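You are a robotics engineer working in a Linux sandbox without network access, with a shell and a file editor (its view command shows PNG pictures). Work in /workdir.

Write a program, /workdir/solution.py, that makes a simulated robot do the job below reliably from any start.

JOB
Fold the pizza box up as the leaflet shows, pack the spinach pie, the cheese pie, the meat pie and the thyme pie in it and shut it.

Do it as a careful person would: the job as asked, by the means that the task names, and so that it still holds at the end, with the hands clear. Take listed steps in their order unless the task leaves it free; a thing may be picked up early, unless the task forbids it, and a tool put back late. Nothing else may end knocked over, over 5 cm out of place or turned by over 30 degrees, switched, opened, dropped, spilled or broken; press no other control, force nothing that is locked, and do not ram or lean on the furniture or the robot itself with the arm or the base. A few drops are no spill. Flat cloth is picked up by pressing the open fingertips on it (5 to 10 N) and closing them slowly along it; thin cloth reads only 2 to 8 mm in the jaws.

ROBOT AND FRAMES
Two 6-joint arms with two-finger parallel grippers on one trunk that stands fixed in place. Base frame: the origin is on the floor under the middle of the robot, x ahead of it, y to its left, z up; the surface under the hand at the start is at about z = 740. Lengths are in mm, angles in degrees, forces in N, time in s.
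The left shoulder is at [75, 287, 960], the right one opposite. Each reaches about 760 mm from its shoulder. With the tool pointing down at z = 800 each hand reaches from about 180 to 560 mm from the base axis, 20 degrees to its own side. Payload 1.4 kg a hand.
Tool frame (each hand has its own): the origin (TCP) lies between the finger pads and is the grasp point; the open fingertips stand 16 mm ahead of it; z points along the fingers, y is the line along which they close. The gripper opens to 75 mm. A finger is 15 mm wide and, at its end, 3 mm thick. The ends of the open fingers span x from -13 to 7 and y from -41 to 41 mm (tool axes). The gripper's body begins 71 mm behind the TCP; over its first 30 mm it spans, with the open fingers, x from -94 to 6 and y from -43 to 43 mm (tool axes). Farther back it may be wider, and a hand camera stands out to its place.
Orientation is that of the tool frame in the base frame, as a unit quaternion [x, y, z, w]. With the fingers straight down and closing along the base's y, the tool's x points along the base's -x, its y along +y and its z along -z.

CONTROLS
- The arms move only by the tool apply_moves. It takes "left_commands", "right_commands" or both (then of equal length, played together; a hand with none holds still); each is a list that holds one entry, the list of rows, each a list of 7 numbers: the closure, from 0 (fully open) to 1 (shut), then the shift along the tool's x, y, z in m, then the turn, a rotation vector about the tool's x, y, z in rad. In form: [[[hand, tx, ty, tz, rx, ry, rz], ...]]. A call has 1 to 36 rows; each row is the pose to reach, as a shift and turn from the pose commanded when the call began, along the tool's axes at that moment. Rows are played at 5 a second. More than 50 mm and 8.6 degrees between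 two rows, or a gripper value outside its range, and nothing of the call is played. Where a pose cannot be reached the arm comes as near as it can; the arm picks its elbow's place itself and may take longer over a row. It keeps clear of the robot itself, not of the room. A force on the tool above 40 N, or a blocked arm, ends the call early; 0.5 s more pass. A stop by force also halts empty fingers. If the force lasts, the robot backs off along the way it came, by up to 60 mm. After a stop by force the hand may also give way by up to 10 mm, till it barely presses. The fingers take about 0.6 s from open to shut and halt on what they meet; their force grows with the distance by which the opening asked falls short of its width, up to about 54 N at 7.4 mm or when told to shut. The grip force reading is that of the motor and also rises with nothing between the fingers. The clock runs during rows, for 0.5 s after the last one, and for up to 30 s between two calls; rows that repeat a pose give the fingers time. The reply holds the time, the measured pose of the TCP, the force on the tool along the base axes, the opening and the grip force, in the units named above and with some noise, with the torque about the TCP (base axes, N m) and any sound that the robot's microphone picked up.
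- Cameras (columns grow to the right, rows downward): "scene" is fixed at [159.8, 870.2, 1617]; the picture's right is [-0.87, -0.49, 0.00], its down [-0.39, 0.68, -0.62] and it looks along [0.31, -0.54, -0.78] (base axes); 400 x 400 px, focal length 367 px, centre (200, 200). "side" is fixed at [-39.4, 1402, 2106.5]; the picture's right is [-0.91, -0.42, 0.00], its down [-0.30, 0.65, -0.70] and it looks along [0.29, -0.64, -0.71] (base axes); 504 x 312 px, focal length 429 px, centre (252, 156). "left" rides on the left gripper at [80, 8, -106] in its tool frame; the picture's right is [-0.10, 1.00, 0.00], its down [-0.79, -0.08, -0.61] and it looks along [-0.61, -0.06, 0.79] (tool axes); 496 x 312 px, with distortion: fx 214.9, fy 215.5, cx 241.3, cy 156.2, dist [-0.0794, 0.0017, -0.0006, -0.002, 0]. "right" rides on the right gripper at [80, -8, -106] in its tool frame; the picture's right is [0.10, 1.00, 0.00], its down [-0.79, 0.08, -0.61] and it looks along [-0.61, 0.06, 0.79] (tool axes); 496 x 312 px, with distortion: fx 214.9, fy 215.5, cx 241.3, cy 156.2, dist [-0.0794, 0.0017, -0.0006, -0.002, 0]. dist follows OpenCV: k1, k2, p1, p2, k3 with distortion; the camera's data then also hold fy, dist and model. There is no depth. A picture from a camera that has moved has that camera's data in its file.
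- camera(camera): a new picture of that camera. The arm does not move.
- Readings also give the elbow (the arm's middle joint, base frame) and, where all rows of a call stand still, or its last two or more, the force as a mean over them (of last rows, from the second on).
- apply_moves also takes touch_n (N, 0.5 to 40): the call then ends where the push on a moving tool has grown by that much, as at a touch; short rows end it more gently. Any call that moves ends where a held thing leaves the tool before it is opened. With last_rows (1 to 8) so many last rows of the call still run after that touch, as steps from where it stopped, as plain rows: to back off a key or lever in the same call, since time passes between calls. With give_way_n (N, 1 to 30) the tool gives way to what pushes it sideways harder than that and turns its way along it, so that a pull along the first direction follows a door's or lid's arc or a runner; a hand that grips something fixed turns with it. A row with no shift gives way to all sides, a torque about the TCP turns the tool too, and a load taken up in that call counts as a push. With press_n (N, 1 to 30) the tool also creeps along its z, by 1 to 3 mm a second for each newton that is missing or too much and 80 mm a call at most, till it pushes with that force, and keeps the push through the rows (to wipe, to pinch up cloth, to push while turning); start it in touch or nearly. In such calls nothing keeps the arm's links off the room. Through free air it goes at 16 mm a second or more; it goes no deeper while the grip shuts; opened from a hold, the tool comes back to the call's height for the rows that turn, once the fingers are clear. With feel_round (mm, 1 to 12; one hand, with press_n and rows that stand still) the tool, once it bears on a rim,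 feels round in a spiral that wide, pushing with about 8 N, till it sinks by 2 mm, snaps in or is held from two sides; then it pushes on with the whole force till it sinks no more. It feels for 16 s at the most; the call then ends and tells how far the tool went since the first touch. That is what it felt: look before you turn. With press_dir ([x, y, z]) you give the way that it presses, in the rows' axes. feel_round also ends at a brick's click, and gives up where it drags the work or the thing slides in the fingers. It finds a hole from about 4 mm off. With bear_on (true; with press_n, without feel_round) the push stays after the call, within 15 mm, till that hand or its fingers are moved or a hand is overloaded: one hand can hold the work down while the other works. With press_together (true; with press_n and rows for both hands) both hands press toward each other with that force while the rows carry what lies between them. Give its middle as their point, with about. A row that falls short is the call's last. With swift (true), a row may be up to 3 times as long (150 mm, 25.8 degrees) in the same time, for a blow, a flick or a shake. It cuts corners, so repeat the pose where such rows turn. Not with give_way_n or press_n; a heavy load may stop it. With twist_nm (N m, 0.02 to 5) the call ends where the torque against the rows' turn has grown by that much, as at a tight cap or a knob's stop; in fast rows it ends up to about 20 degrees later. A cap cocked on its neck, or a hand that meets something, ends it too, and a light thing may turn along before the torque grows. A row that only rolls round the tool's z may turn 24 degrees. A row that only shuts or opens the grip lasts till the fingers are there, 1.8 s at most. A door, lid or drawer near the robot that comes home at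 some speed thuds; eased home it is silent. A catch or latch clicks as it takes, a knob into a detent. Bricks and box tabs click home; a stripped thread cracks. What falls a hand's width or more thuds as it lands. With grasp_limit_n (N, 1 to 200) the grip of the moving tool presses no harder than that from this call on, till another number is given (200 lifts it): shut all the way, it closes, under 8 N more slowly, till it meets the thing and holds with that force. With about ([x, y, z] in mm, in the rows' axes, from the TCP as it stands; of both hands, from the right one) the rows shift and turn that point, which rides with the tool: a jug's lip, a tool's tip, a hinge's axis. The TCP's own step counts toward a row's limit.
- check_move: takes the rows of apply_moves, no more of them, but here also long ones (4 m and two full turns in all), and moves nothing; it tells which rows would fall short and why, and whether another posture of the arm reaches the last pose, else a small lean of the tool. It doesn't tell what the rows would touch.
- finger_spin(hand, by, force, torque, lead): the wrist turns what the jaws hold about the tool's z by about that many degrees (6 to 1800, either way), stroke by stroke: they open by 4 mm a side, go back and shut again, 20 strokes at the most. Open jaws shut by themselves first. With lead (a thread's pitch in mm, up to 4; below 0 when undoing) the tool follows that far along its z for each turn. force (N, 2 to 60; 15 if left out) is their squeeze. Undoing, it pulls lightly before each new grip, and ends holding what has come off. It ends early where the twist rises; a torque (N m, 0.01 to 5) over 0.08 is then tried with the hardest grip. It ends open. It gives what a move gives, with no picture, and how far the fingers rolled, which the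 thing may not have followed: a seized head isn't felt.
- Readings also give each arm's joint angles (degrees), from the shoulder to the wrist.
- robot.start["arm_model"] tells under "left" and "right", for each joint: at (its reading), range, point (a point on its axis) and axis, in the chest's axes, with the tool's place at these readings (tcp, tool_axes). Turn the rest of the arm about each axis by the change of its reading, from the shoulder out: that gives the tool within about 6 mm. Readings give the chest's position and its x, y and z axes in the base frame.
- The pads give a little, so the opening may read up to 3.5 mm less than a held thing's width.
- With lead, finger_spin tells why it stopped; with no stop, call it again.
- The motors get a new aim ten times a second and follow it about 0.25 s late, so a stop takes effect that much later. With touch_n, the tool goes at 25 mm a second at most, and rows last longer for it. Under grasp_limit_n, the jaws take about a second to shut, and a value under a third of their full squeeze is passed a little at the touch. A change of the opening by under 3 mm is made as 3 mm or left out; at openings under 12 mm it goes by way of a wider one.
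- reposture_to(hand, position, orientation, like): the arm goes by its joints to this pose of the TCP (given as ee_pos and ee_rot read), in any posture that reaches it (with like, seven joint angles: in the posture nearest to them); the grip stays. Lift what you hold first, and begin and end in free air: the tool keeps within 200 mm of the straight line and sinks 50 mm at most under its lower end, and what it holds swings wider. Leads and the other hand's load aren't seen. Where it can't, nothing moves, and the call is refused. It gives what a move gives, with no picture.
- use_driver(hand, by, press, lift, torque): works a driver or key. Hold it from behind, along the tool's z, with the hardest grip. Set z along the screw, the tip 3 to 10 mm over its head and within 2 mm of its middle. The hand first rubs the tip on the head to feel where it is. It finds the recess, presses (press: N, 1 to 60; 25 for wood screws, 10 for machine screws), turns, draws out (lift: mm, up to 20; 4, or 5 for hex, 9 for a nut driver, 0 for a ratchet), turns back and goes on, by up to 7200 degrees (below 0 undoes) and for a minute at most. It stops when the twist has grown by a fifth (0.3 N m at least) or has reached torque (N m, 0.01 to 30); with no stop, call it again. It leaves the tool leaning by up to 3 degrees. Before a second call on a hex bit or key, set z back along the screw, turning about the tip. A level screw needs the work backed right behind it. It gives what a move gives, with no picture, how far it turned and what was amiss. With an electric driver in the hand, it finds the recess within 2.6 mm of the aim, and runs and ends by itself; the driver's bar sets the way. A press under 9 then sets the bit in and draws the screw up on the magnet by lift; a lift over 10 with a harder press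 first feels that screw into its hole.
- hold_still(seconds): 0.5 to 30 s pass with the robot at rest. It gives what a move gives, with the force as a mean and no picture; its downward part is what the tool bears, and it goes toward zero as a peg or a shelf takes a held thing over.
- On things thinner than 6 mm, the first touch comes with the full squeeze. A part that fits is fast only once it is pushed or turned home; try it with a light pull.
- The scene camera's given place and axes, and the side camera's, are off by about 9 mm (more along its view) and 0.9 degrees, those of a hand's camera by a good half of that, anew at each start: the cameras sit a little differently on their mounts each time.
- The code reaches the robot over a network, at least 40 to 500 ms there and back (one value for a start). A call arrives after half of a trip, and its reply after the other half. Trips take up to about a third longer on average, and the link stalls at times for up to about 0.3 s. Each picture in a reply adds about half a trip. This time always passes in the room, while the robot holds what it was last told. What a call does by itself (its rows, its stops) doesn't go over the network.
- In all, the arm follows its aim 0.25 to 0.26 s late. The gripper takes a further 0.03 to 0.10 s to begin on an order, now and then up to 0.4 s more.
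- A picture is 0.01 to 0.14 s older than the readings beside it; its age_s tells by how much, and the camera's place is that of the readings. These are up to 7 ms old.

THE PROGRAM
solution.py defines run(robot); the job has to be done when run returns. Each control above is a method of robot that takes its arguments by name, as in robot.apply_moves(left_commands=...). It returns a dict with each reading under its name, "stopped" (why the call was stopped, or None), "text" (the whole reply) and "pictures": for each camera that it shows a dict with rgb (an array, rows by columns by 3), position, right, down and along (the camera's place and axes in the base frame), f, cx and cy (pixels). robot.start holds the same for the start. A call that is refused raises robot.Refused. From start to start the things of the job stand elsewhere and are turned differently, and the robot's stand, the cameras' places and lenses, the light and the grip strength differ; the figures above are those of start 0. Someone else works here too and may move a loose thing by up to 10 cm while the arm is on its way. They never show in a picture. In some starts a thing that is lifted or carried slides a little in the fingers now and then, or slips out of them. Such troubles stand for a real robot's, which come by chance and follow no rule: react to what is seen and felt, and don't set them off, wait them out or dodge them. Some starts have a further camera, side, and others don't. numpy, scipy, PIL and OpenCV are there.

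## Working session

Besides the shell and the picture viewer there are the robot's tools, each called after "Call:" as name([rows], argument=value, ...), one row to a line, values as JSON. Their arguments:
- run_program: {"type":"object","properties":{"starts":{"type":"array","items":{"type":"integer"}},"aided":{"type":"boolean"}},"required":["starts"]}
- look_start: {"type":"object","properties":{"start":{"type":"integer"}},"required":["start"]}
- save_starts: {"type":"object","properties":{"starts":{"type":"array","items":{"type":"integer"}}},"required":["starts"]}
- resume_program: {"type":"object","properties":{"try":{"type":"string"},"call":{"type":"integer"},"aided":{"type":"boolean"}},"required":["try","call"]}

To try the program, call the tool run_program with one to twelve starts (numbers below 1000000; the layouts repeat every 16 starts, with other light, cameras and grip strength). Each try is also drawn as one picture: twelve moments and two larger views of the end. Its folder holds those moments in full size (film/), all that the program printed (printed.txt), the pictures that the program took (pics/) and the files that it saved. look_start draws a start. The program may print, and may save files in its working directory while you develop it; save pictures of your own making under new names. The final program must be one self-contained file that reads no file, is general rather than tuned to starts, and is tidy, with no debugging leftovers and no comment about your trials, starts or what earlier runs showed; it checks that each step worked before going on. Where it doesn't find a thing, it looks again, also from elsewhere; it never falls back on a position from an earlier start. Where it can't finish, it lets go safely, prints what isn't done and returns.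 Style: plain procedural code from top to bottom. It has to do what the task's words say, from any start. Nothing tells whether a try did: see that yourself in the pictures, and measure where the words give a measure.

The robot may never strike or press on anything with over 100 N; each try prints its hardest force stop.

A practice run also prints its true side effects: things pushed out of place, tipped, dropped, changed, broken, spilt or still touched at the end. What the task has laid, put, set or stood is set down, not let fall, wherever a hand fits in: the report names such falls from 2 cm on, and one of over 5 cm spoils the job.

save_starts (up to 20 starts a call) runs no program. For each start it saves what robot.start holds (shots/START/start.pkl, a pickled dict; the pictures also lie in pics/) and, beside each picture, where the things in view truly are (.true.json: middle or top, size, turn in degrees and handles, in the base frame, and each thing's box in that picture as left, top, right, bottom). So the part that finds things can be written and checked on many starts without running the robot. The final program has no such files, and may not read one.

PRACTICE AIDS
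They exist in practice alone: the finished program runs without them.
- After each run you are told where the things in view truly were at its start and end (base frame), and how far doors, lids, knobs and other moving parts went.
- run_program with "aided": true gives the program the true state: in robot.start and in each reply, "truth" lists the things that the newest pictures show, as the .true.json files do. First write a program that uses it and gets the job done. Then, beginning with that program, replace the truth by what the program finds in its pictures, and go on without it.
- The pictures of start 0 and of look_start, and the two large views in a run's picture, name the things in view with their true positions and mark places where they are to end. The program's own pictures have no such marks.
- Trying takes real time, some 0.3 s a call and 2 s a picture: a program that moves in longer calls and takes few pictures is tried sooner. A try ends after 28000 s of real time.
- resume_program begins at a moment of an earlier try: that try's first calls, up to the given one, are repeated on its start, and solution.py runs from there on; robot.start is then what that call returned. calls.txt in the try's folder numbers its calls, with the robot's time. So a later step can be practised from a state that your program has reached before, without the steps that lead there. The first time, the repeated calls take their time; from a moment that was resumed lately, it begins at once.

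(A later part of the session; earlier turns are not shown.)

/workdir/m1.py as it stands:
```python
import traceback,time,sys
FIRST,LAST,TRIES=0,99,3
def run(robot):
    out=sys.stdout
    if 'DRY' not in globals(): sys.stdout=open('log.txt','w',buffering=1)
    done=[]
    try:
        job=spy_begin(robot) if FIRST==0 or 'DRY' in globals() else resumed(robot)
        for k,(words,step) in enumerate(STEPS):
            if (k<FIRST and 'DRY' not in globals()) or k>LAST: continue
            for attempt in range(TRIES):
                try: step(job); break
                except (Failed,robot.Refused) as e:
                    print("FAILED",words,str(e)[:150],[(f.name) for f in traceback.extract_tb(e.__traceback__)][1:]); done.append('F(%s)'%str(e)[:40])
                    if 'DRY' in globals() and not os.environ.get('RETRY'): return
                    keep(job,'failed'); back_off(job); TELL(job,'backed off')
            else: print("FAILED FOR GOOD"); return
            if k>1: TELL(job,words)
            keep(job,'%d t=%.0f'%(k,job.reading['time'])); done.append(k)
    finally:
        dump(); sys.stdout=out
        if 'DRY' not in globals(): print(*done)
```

```bash
cd /workdir; wc -l src/*.py m1.py dry.py; ls runs | tail -15
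```

```text
    55 src/00_head.py
    74 src/10_arm.py
    98 src/20_box.py
   385 src/30_see.py
   264 src/40_move.py
   795 src/50_steps.py
   276 src/60_pies.py
   149 src/70_job.py
    96 src/80_dev.py
    22 m1.py
    79 dry.py
  2293 total
053_start14
053_start3
053_start6
053_start9
054_start3
055_start17
055_start18
055_start20
055_start21
055_start23
055_start24
055_start26
055_start27
055_start28
055_start31
```

```bash
cd /workdir; cat src/00_head.py src/10_arm.py src/20_box.py
```

```text
"""Folds a pizza box from its flat blank, packs four pies into it and shuts it."""
import re
from types import SimpleNamespace

import cv2
import numpy as np
from scipy.spatial.transform import Rotation

TABLE = 740.0
HANDS = ("left", "right")
UP = np.array([0.0, 0.0, 1.0])


class Failed(Exception):
    """A step could not be done."""


# ---------------------------------------------------------------- small geometry

def turn(axis, degrees):
    x, y, z = axis
    c, s = np.cos(np.radians(degrees)), np.sin(np.radians(degrees))
    k = 1 - c
    return np.array([[c + x * x * k, x * y * k - z * s, x * z * k + y * s],
                     [y * x * k + z * s, c + y * y * k, y * z * k - x * s],
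                     [z * x * k - y * s, z * y * k + x * s, c + z * z * k]])


def from_vector(degrees):
    size = np.linalg.norm(degrees)
    return turn(np.asarray(degrees) / size, size) if size > 1e-9 else np.eye(3)


def to_vector(R):
    return np.degrees(Rotation.from_matrix(R).as_rotvec())


def unit(v):
    v = np.asarray(v, float)
    return v / (np.linalg.norm(v, axis=-1, keepdims=True) + 1e-12)


def cross(a, b):
    return np.stack([a[..., 1] * b[..., 2] - a[..., 2] * b[..., 1],
                     a[..., 2] * b[..., 0] - a[..., 0] * b[..., 2],
                     a[..., 0] * b[..., 1] - a[..., 1] * b[..., 0]], -1)


def tool_axes(z, y):
    """The tool's axes with the fingers along z, closing as nearly along y as may be."""
    z = unit(z)
    x = unit(cross(np.asarray(y, float), z))
    return np.array([x, cross(z, x), z]).T


# ---------------------------------------------------------------- the arms

JOINTS = [0, 1, 3, 4, 5, 6]
LINK_MASS = np.array([1.2, 0.8, 0.45, 0.4, 0.7])
# How an arm differs from its readings: joint offsets, joint scale, sag per N m,
# place and lean of its foot, place and lean of its camera.
OFFSET, SCALE, SAG, FOOT, MOUNT = slice(0, 6), slice(6, 12), slice(12, 16), slice(16, 22), slice(22, 28)
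ARM_MEAN = np.r_[np.zeros(12), 0.0, 0.4, 0.6, 0.3, np.zeros(12)]
ARM_SPREAD = np.r_[[2.0] * 3, [3.0] * 3, [1.0] * 6, 0.2, 0.4, 0.6, 0.6, 9, 7, 4, 1, 1.2, 1, 4, 4, 4, 0.5, 0.5, 0.5]
MID_JOINTS = np.array([0, 20, 90, 60, 90, 0])


def make_arm(start, hand):
    model = start["arm_model"][hand]
    chest, axes = np.array(start["chest position"]), np.array(start["chest axes"]).T
    return SimpleNamespace(
        at=np.array(model["at"])[JOINTS], range=np.array(model["range"])[JOINTS],
        points=np.array(model["point"])[JOINTS] @ axes.T + chest,
        axes=unit(np.array(model["axis"])[JOINTS] @ axes.T), tcp=axes @ model["tcp"] + chest,
        R=Rotation.from_matrix(axes @ np.array(model["tool_axes"]).T).as_matrix())


def forward(arm, q):
    """The tool's place and axes, and each joint's place and axis, at these joint angles."""
    R, t = np.eye(3), np.zeros(3)
    points, axes = np.empty((6, 3)), np.empty((6, 3))
    for i in range(6):
        points[i], axes[i] = R @ arm.points[i] + t, R @ arm.axes[i]
        R = R @ turn(arm.axes[i], q[i] - arm.at[i])
        t = points[i] - R @ arm.points[i]
    return R @ arm.tcp + t, R @ arm.R, points, axes


def weight_torques(p, R, points, axes):
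    centres = np.vstack([(points[1:4] + points[2:5]) / 2, points[5], p + R @ [-40, 0, -80]])
    arms = [LINK_MASS[j - 1:] @ (centres[j - 1:] - points[j]) for j in range(1, 5)]
    return 9.81e-3 * (cross(np.array(arms), -UP) * axes[1:5]).sum(1)


def true_forward(arm, errors, q):
    """Where the tool truly is when the joints read q."""
    sag = np.r_[0, errors[SAG] * weight_torques(*forward(arm, q)), 0]
    p, R, points, axes = forward(arm, q + errors[OFFSET] + errors[SCALE] * (q - MID_JOINTS) / 100 + sag)
    lean, foot = from_vector(errors[FOOT][3:]), arm.points[0]
    shift = foot + errors[FOOT][:3] - lean @ foot
    return lean @ p + shift, lean @ R, points @ lean.T + shift, axes @ lean.T


def error_effects(arm, errors, q, point):
    """Shift (mm) and turn (degrees) of a point on the tool for a unit of each of the arm's errors."""
    p, R, points, axes = true_forward(arm, errors, q)
    joint = np.vstack([np.radians(cross(axes, point - points)).T, axes.T])
    foot = np.eye(6)
    foot[:3, 3:] = np.radians(cross(np.eye(3), point - arm.points[0])).T
    return np.hstack([joint, joint * (q - MID_JOINTS) / 100, joint[:, 1:5] * weight_torques(p, R, points, axes),
                      foot, np.zeros((6, 6))])


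def inverse(arm, errors, p, R, q):
    """Joint readings that bring the tool truly to a pose, and how far they fall short of it."""
    for _ in range(40):
        now, axes_now, points, axes = true_forward(arm, errors, q)
        miss = np.r_[p - now, 3.5 * to_vector(R @ axes_now.T)]
        if np.linalg.norm(miss) < 0.1:
            break
        J = np.vstack([np.radians(cross(axes, now - points)).T, 3.5 * axes.T])
        step = np.linalg.solve(J.T @ J + 0.005 * np.eye(6), J.T @ miss)
        moved = np.clip(q + step * min(1, 25 / np.abs(step).max()), arm.range[:, 0] + 1, arm.range[:, 1] - 1)
        if np.abs(moved - q).max() < 0.005:
            break
        q = moved
    return q, np.linalg.norm(miss)


# ---------------------------------------------------------------- the blank
# Flat, in mm from the middle of its bottom: u across it, v along it toward the lid.

HALF_CARD = 1.5


def mirrored(points):
    return [(-u, v) for u, v in points[::-1]]


def symmetric(points):
    return points + mirrored(points)


SIDE = [(96.5, -98.3), (149.7, -98.3), (149.7, 98.3), (96.5, 98.3)]
BACK_EAR = [(98.8, 98.3), (147.9, 98.3), (147.9, 137.5), (138.3, 159), (98.8, 159)]
FRONT_EAR = [(u, -v) for u, v in BACK_EAR[::-1]]
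WING = [(91.9, 163), (103, 167.6), (116.6, 180.4), (126.6, 195.6), (135, 212.6), (135, 326), (91.9, 341.6)]
INNER = [(36, -213.5), (38, -216.5), (68, -216.5), (70, -213.5), (90.6, -213.5), (93.4, -161.5)]
# Each panel: what it hangs on, a point of its crease, the crease's axis, its outline.
PANELS = {
    "bottom": (None, None, None, symmetric([(96.5, -101.6), (96.5, 101.6)])),
    "far side": ("bottom", (96.5, 0), (0, -1), SIDE),
    "near side": ("bottom", (-96.5, 0), (0, 1), mirrored(SIDE)),
    "far front ear": ("far side", (123, -98.3), (-1, 0), FRONT_EAR),
    "near front ear": ("near side", (-123, -98.3), (-1, 0), mirrored(FRONT_EAR)),
    "far back ear": ("far side", (123, 98.3), (1, 0), BACK_EAR),
    "near back ear": ("near side", (-123, 98.3), (1, 0), mirrored(BACK_EAR)),
    "front": ("bottom", (0, -101.6), (-1, 0), symmetric([(96, -154.8), (96, -101.6)])),
    "top": ("front", (0, -154.8), (-1, 0), symmetric([(93.4, -161.5), (93.4, -154.8)])),
    "inner": ("top", (0, -161.5), (-1, 0), symmetric(INNER)),
    "back": ("bottom", (0, 101.6), (1, 0), symmetric([(95.5, 101.6), (95.5, 154.6)])),
    "lid": ("back", (0, 154.6), (1, 0), symmetric([(91.9, 154.6), (91.9, 348.2)])),
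    "far wing": ("lid", (91.9, 270), (0, -1), WING),
    "near wing": ("lid", (-91.9, 270), (0, 1), mirrored(WING)),
    "flap": ("lid", (0, 348.2), (1, 0), symmetric([(85.7, 348.2), (74.4, 392.5)])),
}
NAMES = list(PANELS)
OUTLINES = [np.array(panel[3], float) for panel in PANELS.values()]
# The box's state: x, y and heading of its bottom, then the angle of each crease.
CREASE = {name: 2 + k for k, name in enumerate(NAMES) if k}


def hangs_on(name, other):
    return name is not None and (name == other or hangs_on(PANELS[name][0], other))


CARRIES = np.array([[hangs_on(name, other) for other in NAMES[1:]] for name in NAMES], float)


def panel_frames(box):
    """For each panel the turn and shift that take it from the flat blank to its place."""
    R, t = np.empty((len(NAMES), 3, 3)), np.empty((len(NAMES), 3))
    R[0], t[0] = turn(UP, box[2]), (box[0], box[1], TABLE + HALF_CARD)
    for name, index in CREASE.items():
        parent, point, axis, _ = PANELS[name]
        k, j, point = index - 2, NAMES.index(parent), np.array([*point, 0.0])
        R[k] = R[j] @ turn((*axis, 0), box[index])
        t[k] = t[j] + R[j] @ point - R[k] @ point
    return R, t


def placed(frames, panel, local):
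    return np.einsum("nij,nj->ni", frames[0][panel], local) + frames[1][panel]


def within(outline, points):
    a, b = outline[:, None], np.roll(outline, -1, 0)[:, None]
    spans = (a[..., 1] > points[:, 1]) != (b[..., 1] > points[:, 1])
    x = a[..., 0] + (points[:, 1] - a[..., 1]) * (b[..., 0] - a[..., 0]) / (b[..., 1] - a[..., 1] + 1e-12)
    return (spans & (points[:, 0] < x)).sum(0) % 2 == 1


def first_card(frames, eye, points):
    """On each ray from the eye through a point: how far (1 at the point) the first card lies, and which."""
    nearest, which = np.full(len(points), np.inf), np.full(len(points), -1)
    for k, outline in enumerate(OUTLINES):
        origin, rays = (eye - frames[1][k]) @ frames[0][k], (points - eye) @ frames[0][k]
        for face in (-HALF_CARD, HALF_CARD):
            far = (face - origin[2]) / (rays[:, 2] + 1e-12)
            met = (far > 0) & (far < nearest) & within(outline, origin[:2] + far[:, None] * rays[:, :2])
            nearest[met], which[met] = far[met], k
    return nearest, which


def edge_points(spacing):
    rows = []
    for k, outline in enumerate(OUTLINES):
        for a, b in zip(outline, np.roll(outline, -1, 0)):
            count = int(np.linalg.norm(b - a) / spacing)
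            rows += [(k, *(a + (b - a) * (i + 0.5) / count), 0, *unit(b - a), 0) for i in range(count)]
    rows = np.array(rows)
    return rows[:, 0].astype(int), rows[:, 1:4], rows[:, 4:7]


EDGE_PANEL, EDGE_POINT, EDGE_WAY = edge_points(5.0)
```

```bash
cd /workdir; cat src/30_see.py
```

```text
# ---------------------------------------------------------------- seeing
# One estimate with its covariance holds the box, both arms' errors and the fixed cameras' errors.

BOX = slice(0, 17)
PART = {"left": slice(17, 45), "right": slice(45, 73), "scene": slice(73, 79), "side": slice(79, 85)}
FIXED_SPREAD = np.array([8, 8, 8, 0.7, 0.7, 0.7])
PICTURE_SPREAD = np.array([0.6, 0.6, 0.6, 0.15, 0.15, 0.2])
TIP_CORNER = np.array([[6.5, -40.0, 15.0], [6.5, 40.0, 15.0]])


def project(view, points):
    d = (points - view.eye) @ view.R
    x, y = d[..., 0] / np.maximum(d[..., 2], 1), d[..., 1] / np.maximum(d[..., 2], 1)
    k1, k2, p1, p2, k3 = view.dist
    r2 = np.minimum(x * x + y * y, 4)
    radial = 1 + r2 * (k1 + r2 * (k2 + r2 * k3))
    u = x * radial + 2 * p1 * x * y + p2 * (r2 + 2 * x * x)
    v = y * radial + 2 * p2 * x * y + p1 * (r2 + 2 * y * y)
    return np.stack([u, v], -1) * view.focal + view.centre, d[..., 2]


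def sample(image, pixels):
    pixels = pixels.astype(np.float32)
    return cv2.remap(image, pixels[..., 0], pixels[..., 1], cv2.INTER_LINEAR,
                     borderMode=cv2.BORDER_CONSTANT, borderValue=(np.nan,) * 3)


def make_view(job, camera, picture):
    rgb = cv2.GaussianBlur(picture["rgb"].astype(np.float32), (0, 0), 0.6)
    light, tan = rgb.max(2), (rgb[..., 0] - rgb[..., 2]) / (rgb[..., 0] + rgb[..., 2] + 10)
    bright = light > 0.6 * np.percentile(light, 97)
    view = SimpleNamespace(
        camera=camera, rgb=rgb, light=light, tan=tan, white=np.median(rgb[bright & (tan <= np.percentile(tan[bright], 25))], 0),
        told_eye=np.array(picture["position"]), dist=picture.get("dist", np.zeros(5)),
        told_R=Rotation.from_matrix(np.array([picture[k] for k in ("right", "down", "along")]).T).as_matrix(),
        focal=np.array([picture["f"], picture.get("fy", picture["f"])]),
        centre=np.array([picture["cx"], picture["cy"]]), q={hand: job.q[hand].copy() for hand in HANDS},
        opening={hand: job.reading[hand + "_opening"] for hand in HANDS})
    aim_view(job, view, job.x)
    return view


def aim_view(job, view, x, jitter=np.zeros(6)):
    """Sets where the camera truly was, given the estimate x."""
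    errors = x[PART[view.camera]]
    if view.camera in HANDS:
        arm, q = job.arm[view.camera], view.q[view.camera]
        told_p, told_R = forward(arm, q)[:2]
        view.tool_p, view.tool_R = true_forward(arm, errors, q)[:2]
        view.eye = view.tool_p + view.tool_R @ ((view.told_eye - told_p) @ told_R + errors[MOUNT][:3])
        view.R = view.tool_R @ from_vector(errors[MOUNT][3:]) @ told_R.T @ view.told_R
    else:
        view.eye, view.R = view.told_eye + errors[:3], from_vector(errors[3:]) @ view.told_R
    view.eye, view.R = view.eye + jitter[:3], from_vector(jitter[3:]) @ view.R


def camera_effects(job, view, x):
    """Shift and turn of the camera for a unit of each number of the estimate."""
    effects = np.zeros((6, len(x)))
    if view.camera in HANDS:
        own = error_effects(job.arm[view.camera], x[PART[view.camera]], view.q[view.camera], view.eye)
        own[:, MOUNT] = np.kron(np.eye(2), view.tool_R)
        effects[:, PART[view.camera]] = own
    else:
        effects[:, PART[view.camera]] = np.eye(6)
    return effects


def pixel_slopes(view, points, normals):
    """Pixels that each point moves along its normal for a mm along each axis."""
    here = project(view, points)[0]
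    return np.stack([((project(view, points + 0.1 * step)[0] - here) * normals).sum(1) * 10 for step in np.eye(3)], 1)


def camera_rows(view, points, slopes):
    return -np.hstack([slopes, np.radians(cross(points - view.eye, slopes))])


def box_rows(frames, panel, points, slopes):
    pivots = placed(frames, np.arange(1, len(NAMES)), np.array([(*PANELS[n][1], 0) for n in NAMES[1:]], float))
    axes = np.einsum("nij,nj->ni", frames[0][1:], np.array([(*PANELS[n][2], 0) for n in NAMES[1:]], float))
    folds = (cross(axes, points[:, None] - pivots) * slopes[:, None]).sum(2) * CARRIES[panel]
    heading = (cross(UP, points - frames[1][0]) * slopes).sum(1)
    return np.c_[slopes[:, :2], np.radians(heading), np.radians(folds)]


def arm_capsules(job, hand, q):
    p, R, points, _ = true_forward(job.arm[hand], job.x[PART[hand]], q)
    tool = np.array([[-44, 0, -200], [-44, 0, -90], [-40, 0, -60], [0, 0, 0], [-20, 0, -100], [85, 0, -105]]) @ R.T + p
    return [(points[0], points[1], 60), (points[1], points[2], 55), (points[2], points[3], 55),
            (points[3], points[4], 55), (tool[0], tool[1], 50), (tool[2], tool[3], 45), (tool[4], tool[5], 20)]


def behind_arms(job, view, points):
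    hidden = np.zeros(len(points), bool)
    rays, far = unit(points - view.eye), np.linalg.norm(points - view.eye, axis=1)
    for hand in HANDS:
        for a, b, radius in arm_capsules(job, hand, view.q[hand])[:3 if hand == view.camera else 7]:
            centres = np.linspace(a, b, 8) - view.eye
            along = np.clip(rays @ centres.T, 0, far[:, None])
            hidden |= ((centres ** 2).sum(1) - 2 * along * (rays @ centres.T) + along ** 2 < radius ** 2).any(1)
    return hidden


def seen_edges(job, view, frames):
    """Points of the box's outline against its background, with their pixels and outward normals."""
    k = EDGE_PANEL
    points = placed(frames, k, EDGE_POINT)
    way = np.einsum("nij,nj->ni", frames[0][k], EDGE_WAY)
    face = frames[0][k][:, :, 2]
    out = unit(cross(points - view.eye, way))
    out *= np.sign((out * cross(way, face)).sum(1))[:, None]
    points = points + HALF_CARD * face * np.sign((out * face).sum(1))[:, None]
    pixels, depth = project(view, points)
    height, width = view.tan.shape
    ok = (depth > 40) & (pixels > 3).all(1) & (pixels < (width - 4, height - 4)).all(1)
    for gap in (1.0, 6.0):
        ok[ok] = np.isinf(first_card(frames, view.eye, points[ok] + gap * out[ok])[0])
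    ok[ok] = ~behind_arms(job, view, points[ok])
    ok &= ~behind_fingers(view, pixels[:, None])[:, 0]
    k, points, way, out, pixels = k[ok], points[ok], way[ok], out[ok], pixels[ok]
    normals = unit((project(view, points + way)[0] - pixels)[:, ::-1] * (1, -1))
    normals *= np.sign(((project(view, points + out)[0] - pixels) * normals).sum(1))[:, None]
    return k, points, pixels, normals


def find_edges(view, pixels, normals, reach):
    """How far along each normal the card's colour ends, and whether it is seen to."""
    steps = np.arange(-np.max(reach) - 3, np.max(reach) + 3.01, 0.5)
    line = pixels[:, None] + steps[None, :, None] * normals[:, None]
    tan, light = sample(view.tan, line), sample(view.light, line)
    fall = np.nan_to_num(tan[:, :-12] + tan[:, 2:-10] - tan[:, 12:] - tan[:, 10:-2]) / 2
    fall[~(np.minimum(light[:, :-12], light[:, 12:]) > 65) | (np.abs(steps[6:-6]) > reach[:, None])] = 0
    best, rows = np.argmax(np.minimum(fall, 0.16 + 0.1 * fall) - 0.04 * np.abs(steps[6:-6]) / reach[:, None], 1), np.arange(len(fall))
    part = tan[rows[:, None], best[:, None] + np.arange(13)]
    share = np.clip((part - part[:, -1:]) / (part[:, :1] - part[:, -1:] + 1e-6), 0, 1)
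    shift = steps[best] + (share.sum(1) - 0.5) * 0.5
    return np.nan_to_num(shift), (fall[rows, best] > 0.09) & np.isfinite(shift)


def fit_views(job, views, reaches=(24, 24, 16, 10, 6, 4, 3, 3)):
    """Fits the estimate to the box's edges in these views. Gives it, its covariance and the share of edges met."""
    size, extra = len(job.x), 6 * len(views)
    prior = np.r_[job.x, np.zeros(extra)]
    P = np.diag(np.r_[np.zeros(size), np.tile(PICTURE_SPREAD ** 2, len(views))])
    P[:size, :size] = job.P
    known = np.linalg.inv(P)
    x, fitted = prior.copy(), P
    for reach in reaches:
        frames, blocks = panel_frames(x[BOX]), []
        for i, view in enumerate(views):
            own = slice(size + 6 * i, size + 6 * i + 6)
            aim_view(job, view, x[:size], x[own])
            panel, points, pixels, normals = seen_edges(job, view, frames)
            if not len(panel):
                continue
            slopes = pixel_slopes(view, points, normals)
            J = np.zeros((len(panel), len(x)))
            J[:, own] = camera_rows(view, points, slopes)
            J[:, :size] = J[:, own] @ camera_effects(job, view, x[:size])
            J[:, BOX] = box_rows(frames, panel, points, slopes)
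            window = np.clip(3 * np.sqrt(((J @ P) * J).sum(1)), 3, reach)
            shift, found = find_edges(view, pixels, normals, window)
            noise = np.hypot(0.4, 0.5 * np.linalg.norm(slopes, axis=1))
            lit = (sample(view.light, pixels[:, None] + np.array([[-3], [3]]) * normals[:, None]) > 65).all(1)
            blocks.append((J, shift, found, np.maximum(noise, window / 6), panel, lit))
        if not blocks:
            return job.x, job.P, np.zeros((len(NAMES), 2))
        J, shift, found, noise, panel, lit = (np.concatenate(part) for part in zip(*blocks))
        step = np.zeros(len(x))
        for _ in range(6):
            weight = found / (noise ** 2 + (shift - J @ step) ** 2 / 2) / 6
            info = known + J.T @ (J * weight[:, None])
            step = np.linalg.solve(info, J.T @ (weight * shift) + known @ (prior - x))
        x, fitted = x + step, np.linalg.inv(info)
    met = found & (np.abs(shift - J @ step) < 2.5 * noise)
    counts = np.c_[np.bincount(panel, met, len(NAMES)), np.bincount(panel, lit | met, len(NAMES))]
    for i, view in enumerate(views):
        aim_view(job, view, x[:size], x[size + 6 * i:size + 6 * i + 6])
    return x[:size], fitted[:size, :size], counts


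def card_covered(job, view, box):
    """How many more of the pixels that the box would cover in a view have the card's colour than have not."""
    points = placed(panel_frames(box), EDGE_PANEL, EDGE_POINT)
    pixels, depth = project(view, points)
    shape = np.zeros(view.light.shape, np.uint8)
    for k in np.unique(EDGE_PANEL[depth > 20]):
        outline = np.round(8 * pixels[(EDGE_PANEL == k) & (depth > 20)]).astype(np.int32)
        cv2.fillPoly(shape, [outline], 1, shift=3)
    rgb = view.rgb[shape > 0] / view.white
    return (card_colour(np.log((rgb[:, 0] + 0.05) / (rgb[:, 2] + 0.05))) * (rgb.max(1) > 0.25)).sum()


def card_colour(warmth):
    return np.clip((warmth - 0.24) / 0.1, -1, 1)


def measure(job, rows, misses, noise):
    """Takes linear measurements into the estimate."""
    rows = np.atleast_2d(rows)
    gain = job.P @ rows.T @ np.linalg.inv(rows @ job.P @ rows.T + np.diag(np.ones(len(rows)) * noise ** 2))
    job.x = job.x + gain @ np.atleast_1d(misses)
    job.P = job.P - gain @ rows @ job.P
    job.P = (job.P + job.P.T) / 2


def fingertip_pixels(view):
    """The ends of the two open fingers in a hand's picture, or None where they don't stand out."""
    tips = []
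    for left, right in ((140, 215), (265, 345)):
        light = cv2.resize(view.light[95:200, left:right], None, fx=4, fy=4, interpolation=cv2.INTER_LINEAR)
        level, dark = np.percentile(light[:240], 70), np.percentile(light[320:], 25)
        for _ in range(2):
            labels = cv2.connectedComponents((light < min((level + dark) / 2, dark + 60)).astype(np.uint8))[1]
            if not labels[340:].any():
                return None
            finger = labels == np.bincount(labels[340:][labels[340:] > 0]).argmax()
            top = np.nonzero(finger.any(1))[0][0]
            if not 16 <= top < 300 or not 12 < finger[top + 6].sum() < 32 or not 40 < finger[top + 60].sum() < 100:
                return None
            column = np.nonzero(finger[top + 6])[0].mean()
            level = np.median(light[top - 16:top - 8, max(int(column) - 12, 0):int(column) + 12])
        tips.append(((column + 0.5) / 4 - 0.5 + left, top / 4 - 0.5 + 95))
    return np.array(tips) if 100 < tips[1][0] - tips[0][0] < 142 else None


def learn_mount(job, view):
    """Learns from the fingertips in its picture how a hand's camera sits on the hand."""
    tips = fingertip_pixels(view) if view.opening[view.camera] > 74 else None
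    if tips is None:
        return False
    aim_view(job, view, job.x)
    points = np.repeat(TIP_CORNER @ view.tool_R.T + view.tool_p, 2, 0)
    normals = np.tile(np.eye(2), (2, 1))
    rows = np.zeros((4, len(job.x)))
    rows[:, PART[view.camera]][:, MOUNT] = \
        camera_rows(view, points, pixel_slopes(view, points, normals)) @ np.kron(np.eye(2), view.tool_R)
    measure(job, rows, (tips - project(view, points[::2])[0]).ravel(), 0.6)
    return True


def loosen(job, index, spread, value=None):
    """Lets a number of the box's state be less sure, or sets it anew."""
    if value is not None:
        job.x[index] = value
        job.P[index, :] = job.P[:, index] = 0
    job.P[index, index] += spread ** 2


def behind_fingers(view, pixels):
    """Which pixels of a hand's picture show that hand."""
    mask = np.zeros(view.light.shape, np.uint8)
    if view.camera in HANDS:
        for side in (-1, 1):
            corners = np.array([(x, side * (view.opening[view.camera] / 2 + out), z) for z, xs, outs in
                                ((19, (-5, 9), (-3, 7)), (-60, (-78, 9), (-4, 30))) for x in xs for out in outs])
            outline = project(view, corners @ view.tool_R.T + view.tool_p)[0]
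            cv2.fillConvexPoly(mask, cv2.convexHull(outline.astype(np.int32)), 1)
        mask[235:] = 1
    return ~(sample(mask.astype(np.float32), pixels) < 0.5)


def from_above(job, view, low, high, cell, height):
    """A view laid flat on a level plane, its colours given as shares of the table's."""
    grid = np.stack(np.meshgrid(*(np.arange(a, b, cell) for a, b in zip(low, high)), indexing="ij"), -1)
    points = np.concatenate([grid, np.full((*grid.shape[:2], 1), TABLE + height)], -1)
    pixels, depth = project(view, points)
    hidden = behind_fingers(view, pixels) | behind_arms(job, view, points.reshape(-1, 3)).reshape(depth.shape)
    rgb = np.nan_to_num(sample(view.rgb, pixels)) / view.white
    return SimpleNamespace(grid=grid, cell=cell, known=(depth > 50) & ~hidden, rgb=rgb, light=rgb.max(2),
                           warmth=np.log((rgb[..., 0] + 0.05) / (rgb[..., 2] + 0.05)))


def drawn(outlines, cell, radius):
    """A square stencil with these outlines filled."""
    shape = np.zeros((2 * int(radius / cell) + 1,) * 2, np.uint8)
    for outline in outlines:
        corners = (outline / cell + len(shape) // 2)[:, ::-1]
        cv2.fillPoly(shape, [np.round(corners * 16).astype(np.int32)], 1, shift=4)
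    return shape.astype(np.float32)


def mean_under(values, stencil):
    return cv2.filter2D(values.astype(np.float32), -1, stencil / stencil.sum(), borderType=cv2.BORDER_CONSTANT)


def disc(radius):
    return cv2.getStructuringElement(cv2.MORPH_ELLIPSE, (2 * int(radius) + 1,) * 2)


def standing_out(values, shape, inward, outward):
    """How much higher (1 at most) values of -1 to 1 are so many cells inside a shape's edge than outside it."""
    inside, outside = shape - cv2.erode(shape, disc(inward)), cv2.dilate(shape, disc(outward)) - shape
    return (mean_under(values, inside) - mean_under(values, outside)) / 2


def best_match(plan, headings, score_at):
    """The x, y and heading with the highest score, and that score."""
    best = (np.zeros(3), -1.0)
    for heading in headings:
        score = score_at(turn(UP, heading)[:2, :2].T)
        at = np.unravel_index(score.argmax(), score.shape)
        if score[at] > best[1]:
            best = (np.r_[plan.grid[at], heading], float(score[at]))
    return best


def find_box(job, view):
    """The box's likeliest x, y and heading in a view, folded as it is, and how well it fits there (1 at best)."""
    plan = from_above(job, view, (-100, -600), (1000, 1100), 5.0, 0)
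    card = np.where(plan.known & (plan.light > 0.3), card_colour(plan.warmth), 0)
    frames = panel_frames(np.r_[0, 0, 0, job.x[3:17]])
    corners = [outline @ R[:, :2].T + t - TABLE * UP for R, t, outline in zip(*frames, OUTLINES)]
    slant = (job.x[:2] - view.eye[:2]) / (view.eye[2] - TABLE)

    def score_at(R):
        shape = drawn([part[:, :2] @ R + part[:, 2:] * slant for part in corners], plan.cell, 450)
        return standing_out(card, shape, 12, 6)

    return best_match(plan, job.x[2] + np.arange(-60, 61, 2.0), score_at)


# ---------------------------------------------------------------- the tray and the pies

def rounded(corners, radius):
    ring = radius * np.array([(np.cos(a), np.sin(a)) for a in np.radians(np.arange(0, 360, 15))])
    return cv2.convexHull((np.array(corners)[:, None] + ring).reshape(-1, 2).astype(np.float32))[:, 0]


def oblong(x, y):
    return [(x, y), (-x, y), (-x, -y), (x, -y)]


TRAY = rounded(oblong(75, 85), 10)
TRAY_FLOOR, PIE_HEIGHT = 4.0, 18.0
TRIANGLE = np.array([turn(UP, a)[:2, :2] @ (35, y) for a in (0, 120, 240) for y in (-6, 6)])
# Each pie: its outline, the turn after which that repeats, its size at foot and top, the colour of its middle.
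PIES = {
    "spinach": (TRIANGLE, 120, (1.0, 0.72), (0.77, 0.58, 0.3)),
    "cheese": (rounded([(0, 0)], 26), 0, (0.88, 0.98), (0.88, 0.78, 0.56)),
    "meat": (rounded(oblong(15, 15), 11), 90, (0.92, 0.98), (0.45, 0.26, 0.17)),
    "thyme": (rounded([(0, 0)], 26), 0, (0.88, 0.98), (0.32, 0.3, 0.18)),
}


def find_tray(job, view, near, reach):
    """The dark tray's likeliest x, y and heading near a point, and how well it fits there (1 at best)."""
    plan = from_above(job, view, near - reach - 150, near + reach + 150, max(2.0, reach / 100), 9)
    dark = plan.known * np.clip((0.42 - plan.light) / 0.15, -1, 1) * (plan.rgb[..., 0] - plan.rgb[..., 2] < 0.1)

    def score_at(R):
        return standing_out(dark, drawn([TRAY @ R], plan.cell, 160), 12 / plan.cell, 12 / plan.cell)

    place, _ = best_match(plan, np.arange(0, 180, 6.0), score_at)
    return best_match(plan, place[2] + np.arange(-5, 5.1, 1.0), score_at)


def find_pie(job, view, name, near, reach, floor):
    """A pie's likeliest x, y and heading near a point, and how well its shape and filling fit there (1 at best)."""
    outline, period, (foot, top), colour = PIES[name]
    for cell, span in ((2.0, reach), (1.0, 9)):
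        plan = from_above(job, view, near - span - 80, near + span + 80, cell, floor)
        warmth = np.where(plan.known, plan.warmth, np.median(plan.warmth[plan.known]) if plan.known.any() else 0)
        warmth = cv2.blur(np.clip(100 * warmth, 0, 255).astype(np.uint8), (3, 3))
        crust = np.minimum((warmth - 16.0 - cv2.medianBlur(warmth, 2 * int(55 / cell) + 1)) / 10,
                           (plan.rgb[..., 0] - plan.rgb[..., 2] - 0.09) / 0.05)
        crust = np.clip(crust, -1, 1) * plan.known
        nearer = PIE_HEIGHT / (view.eye[2] - TABLE - floor - PIE_HEIGHT)
        lean = (near - view.eye[:2]) * nearer
        tint = np.stack([mean_under(plan.rgb[..., k], drawn([rounded([lean], 11)], cell, 80)) for k in range(3)], -1)
        unlike = np.log((tint + 0.05) / np.add(colour, 0.05))
        unlike = np.linalg.norm(unlike - 0.65 * unlike.mean(2, keepdims=True), axis=2)
        unlike = cv2.erode(np.maximum(3 * (unlike - 0.12), 0), disc(3 / cell))
        unlike += 9 * (np.abs(plan.grid - near).max(2) > span)

        def score_at(R):
            hull = rounded(np.vstack([foot * outline @ R, top * (1 + nearer) * outline @ R + lean]), 0)
            return standing_out(crust, drawn([hull], cell, 80), 8 / cell, 8 / cell) - unlike

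        place, score = best_match(plan, np.arange(0, period + 1, 4 * cell), score_at)
        if score < 0:
            break
        near = place[:2]
    return place, score
```

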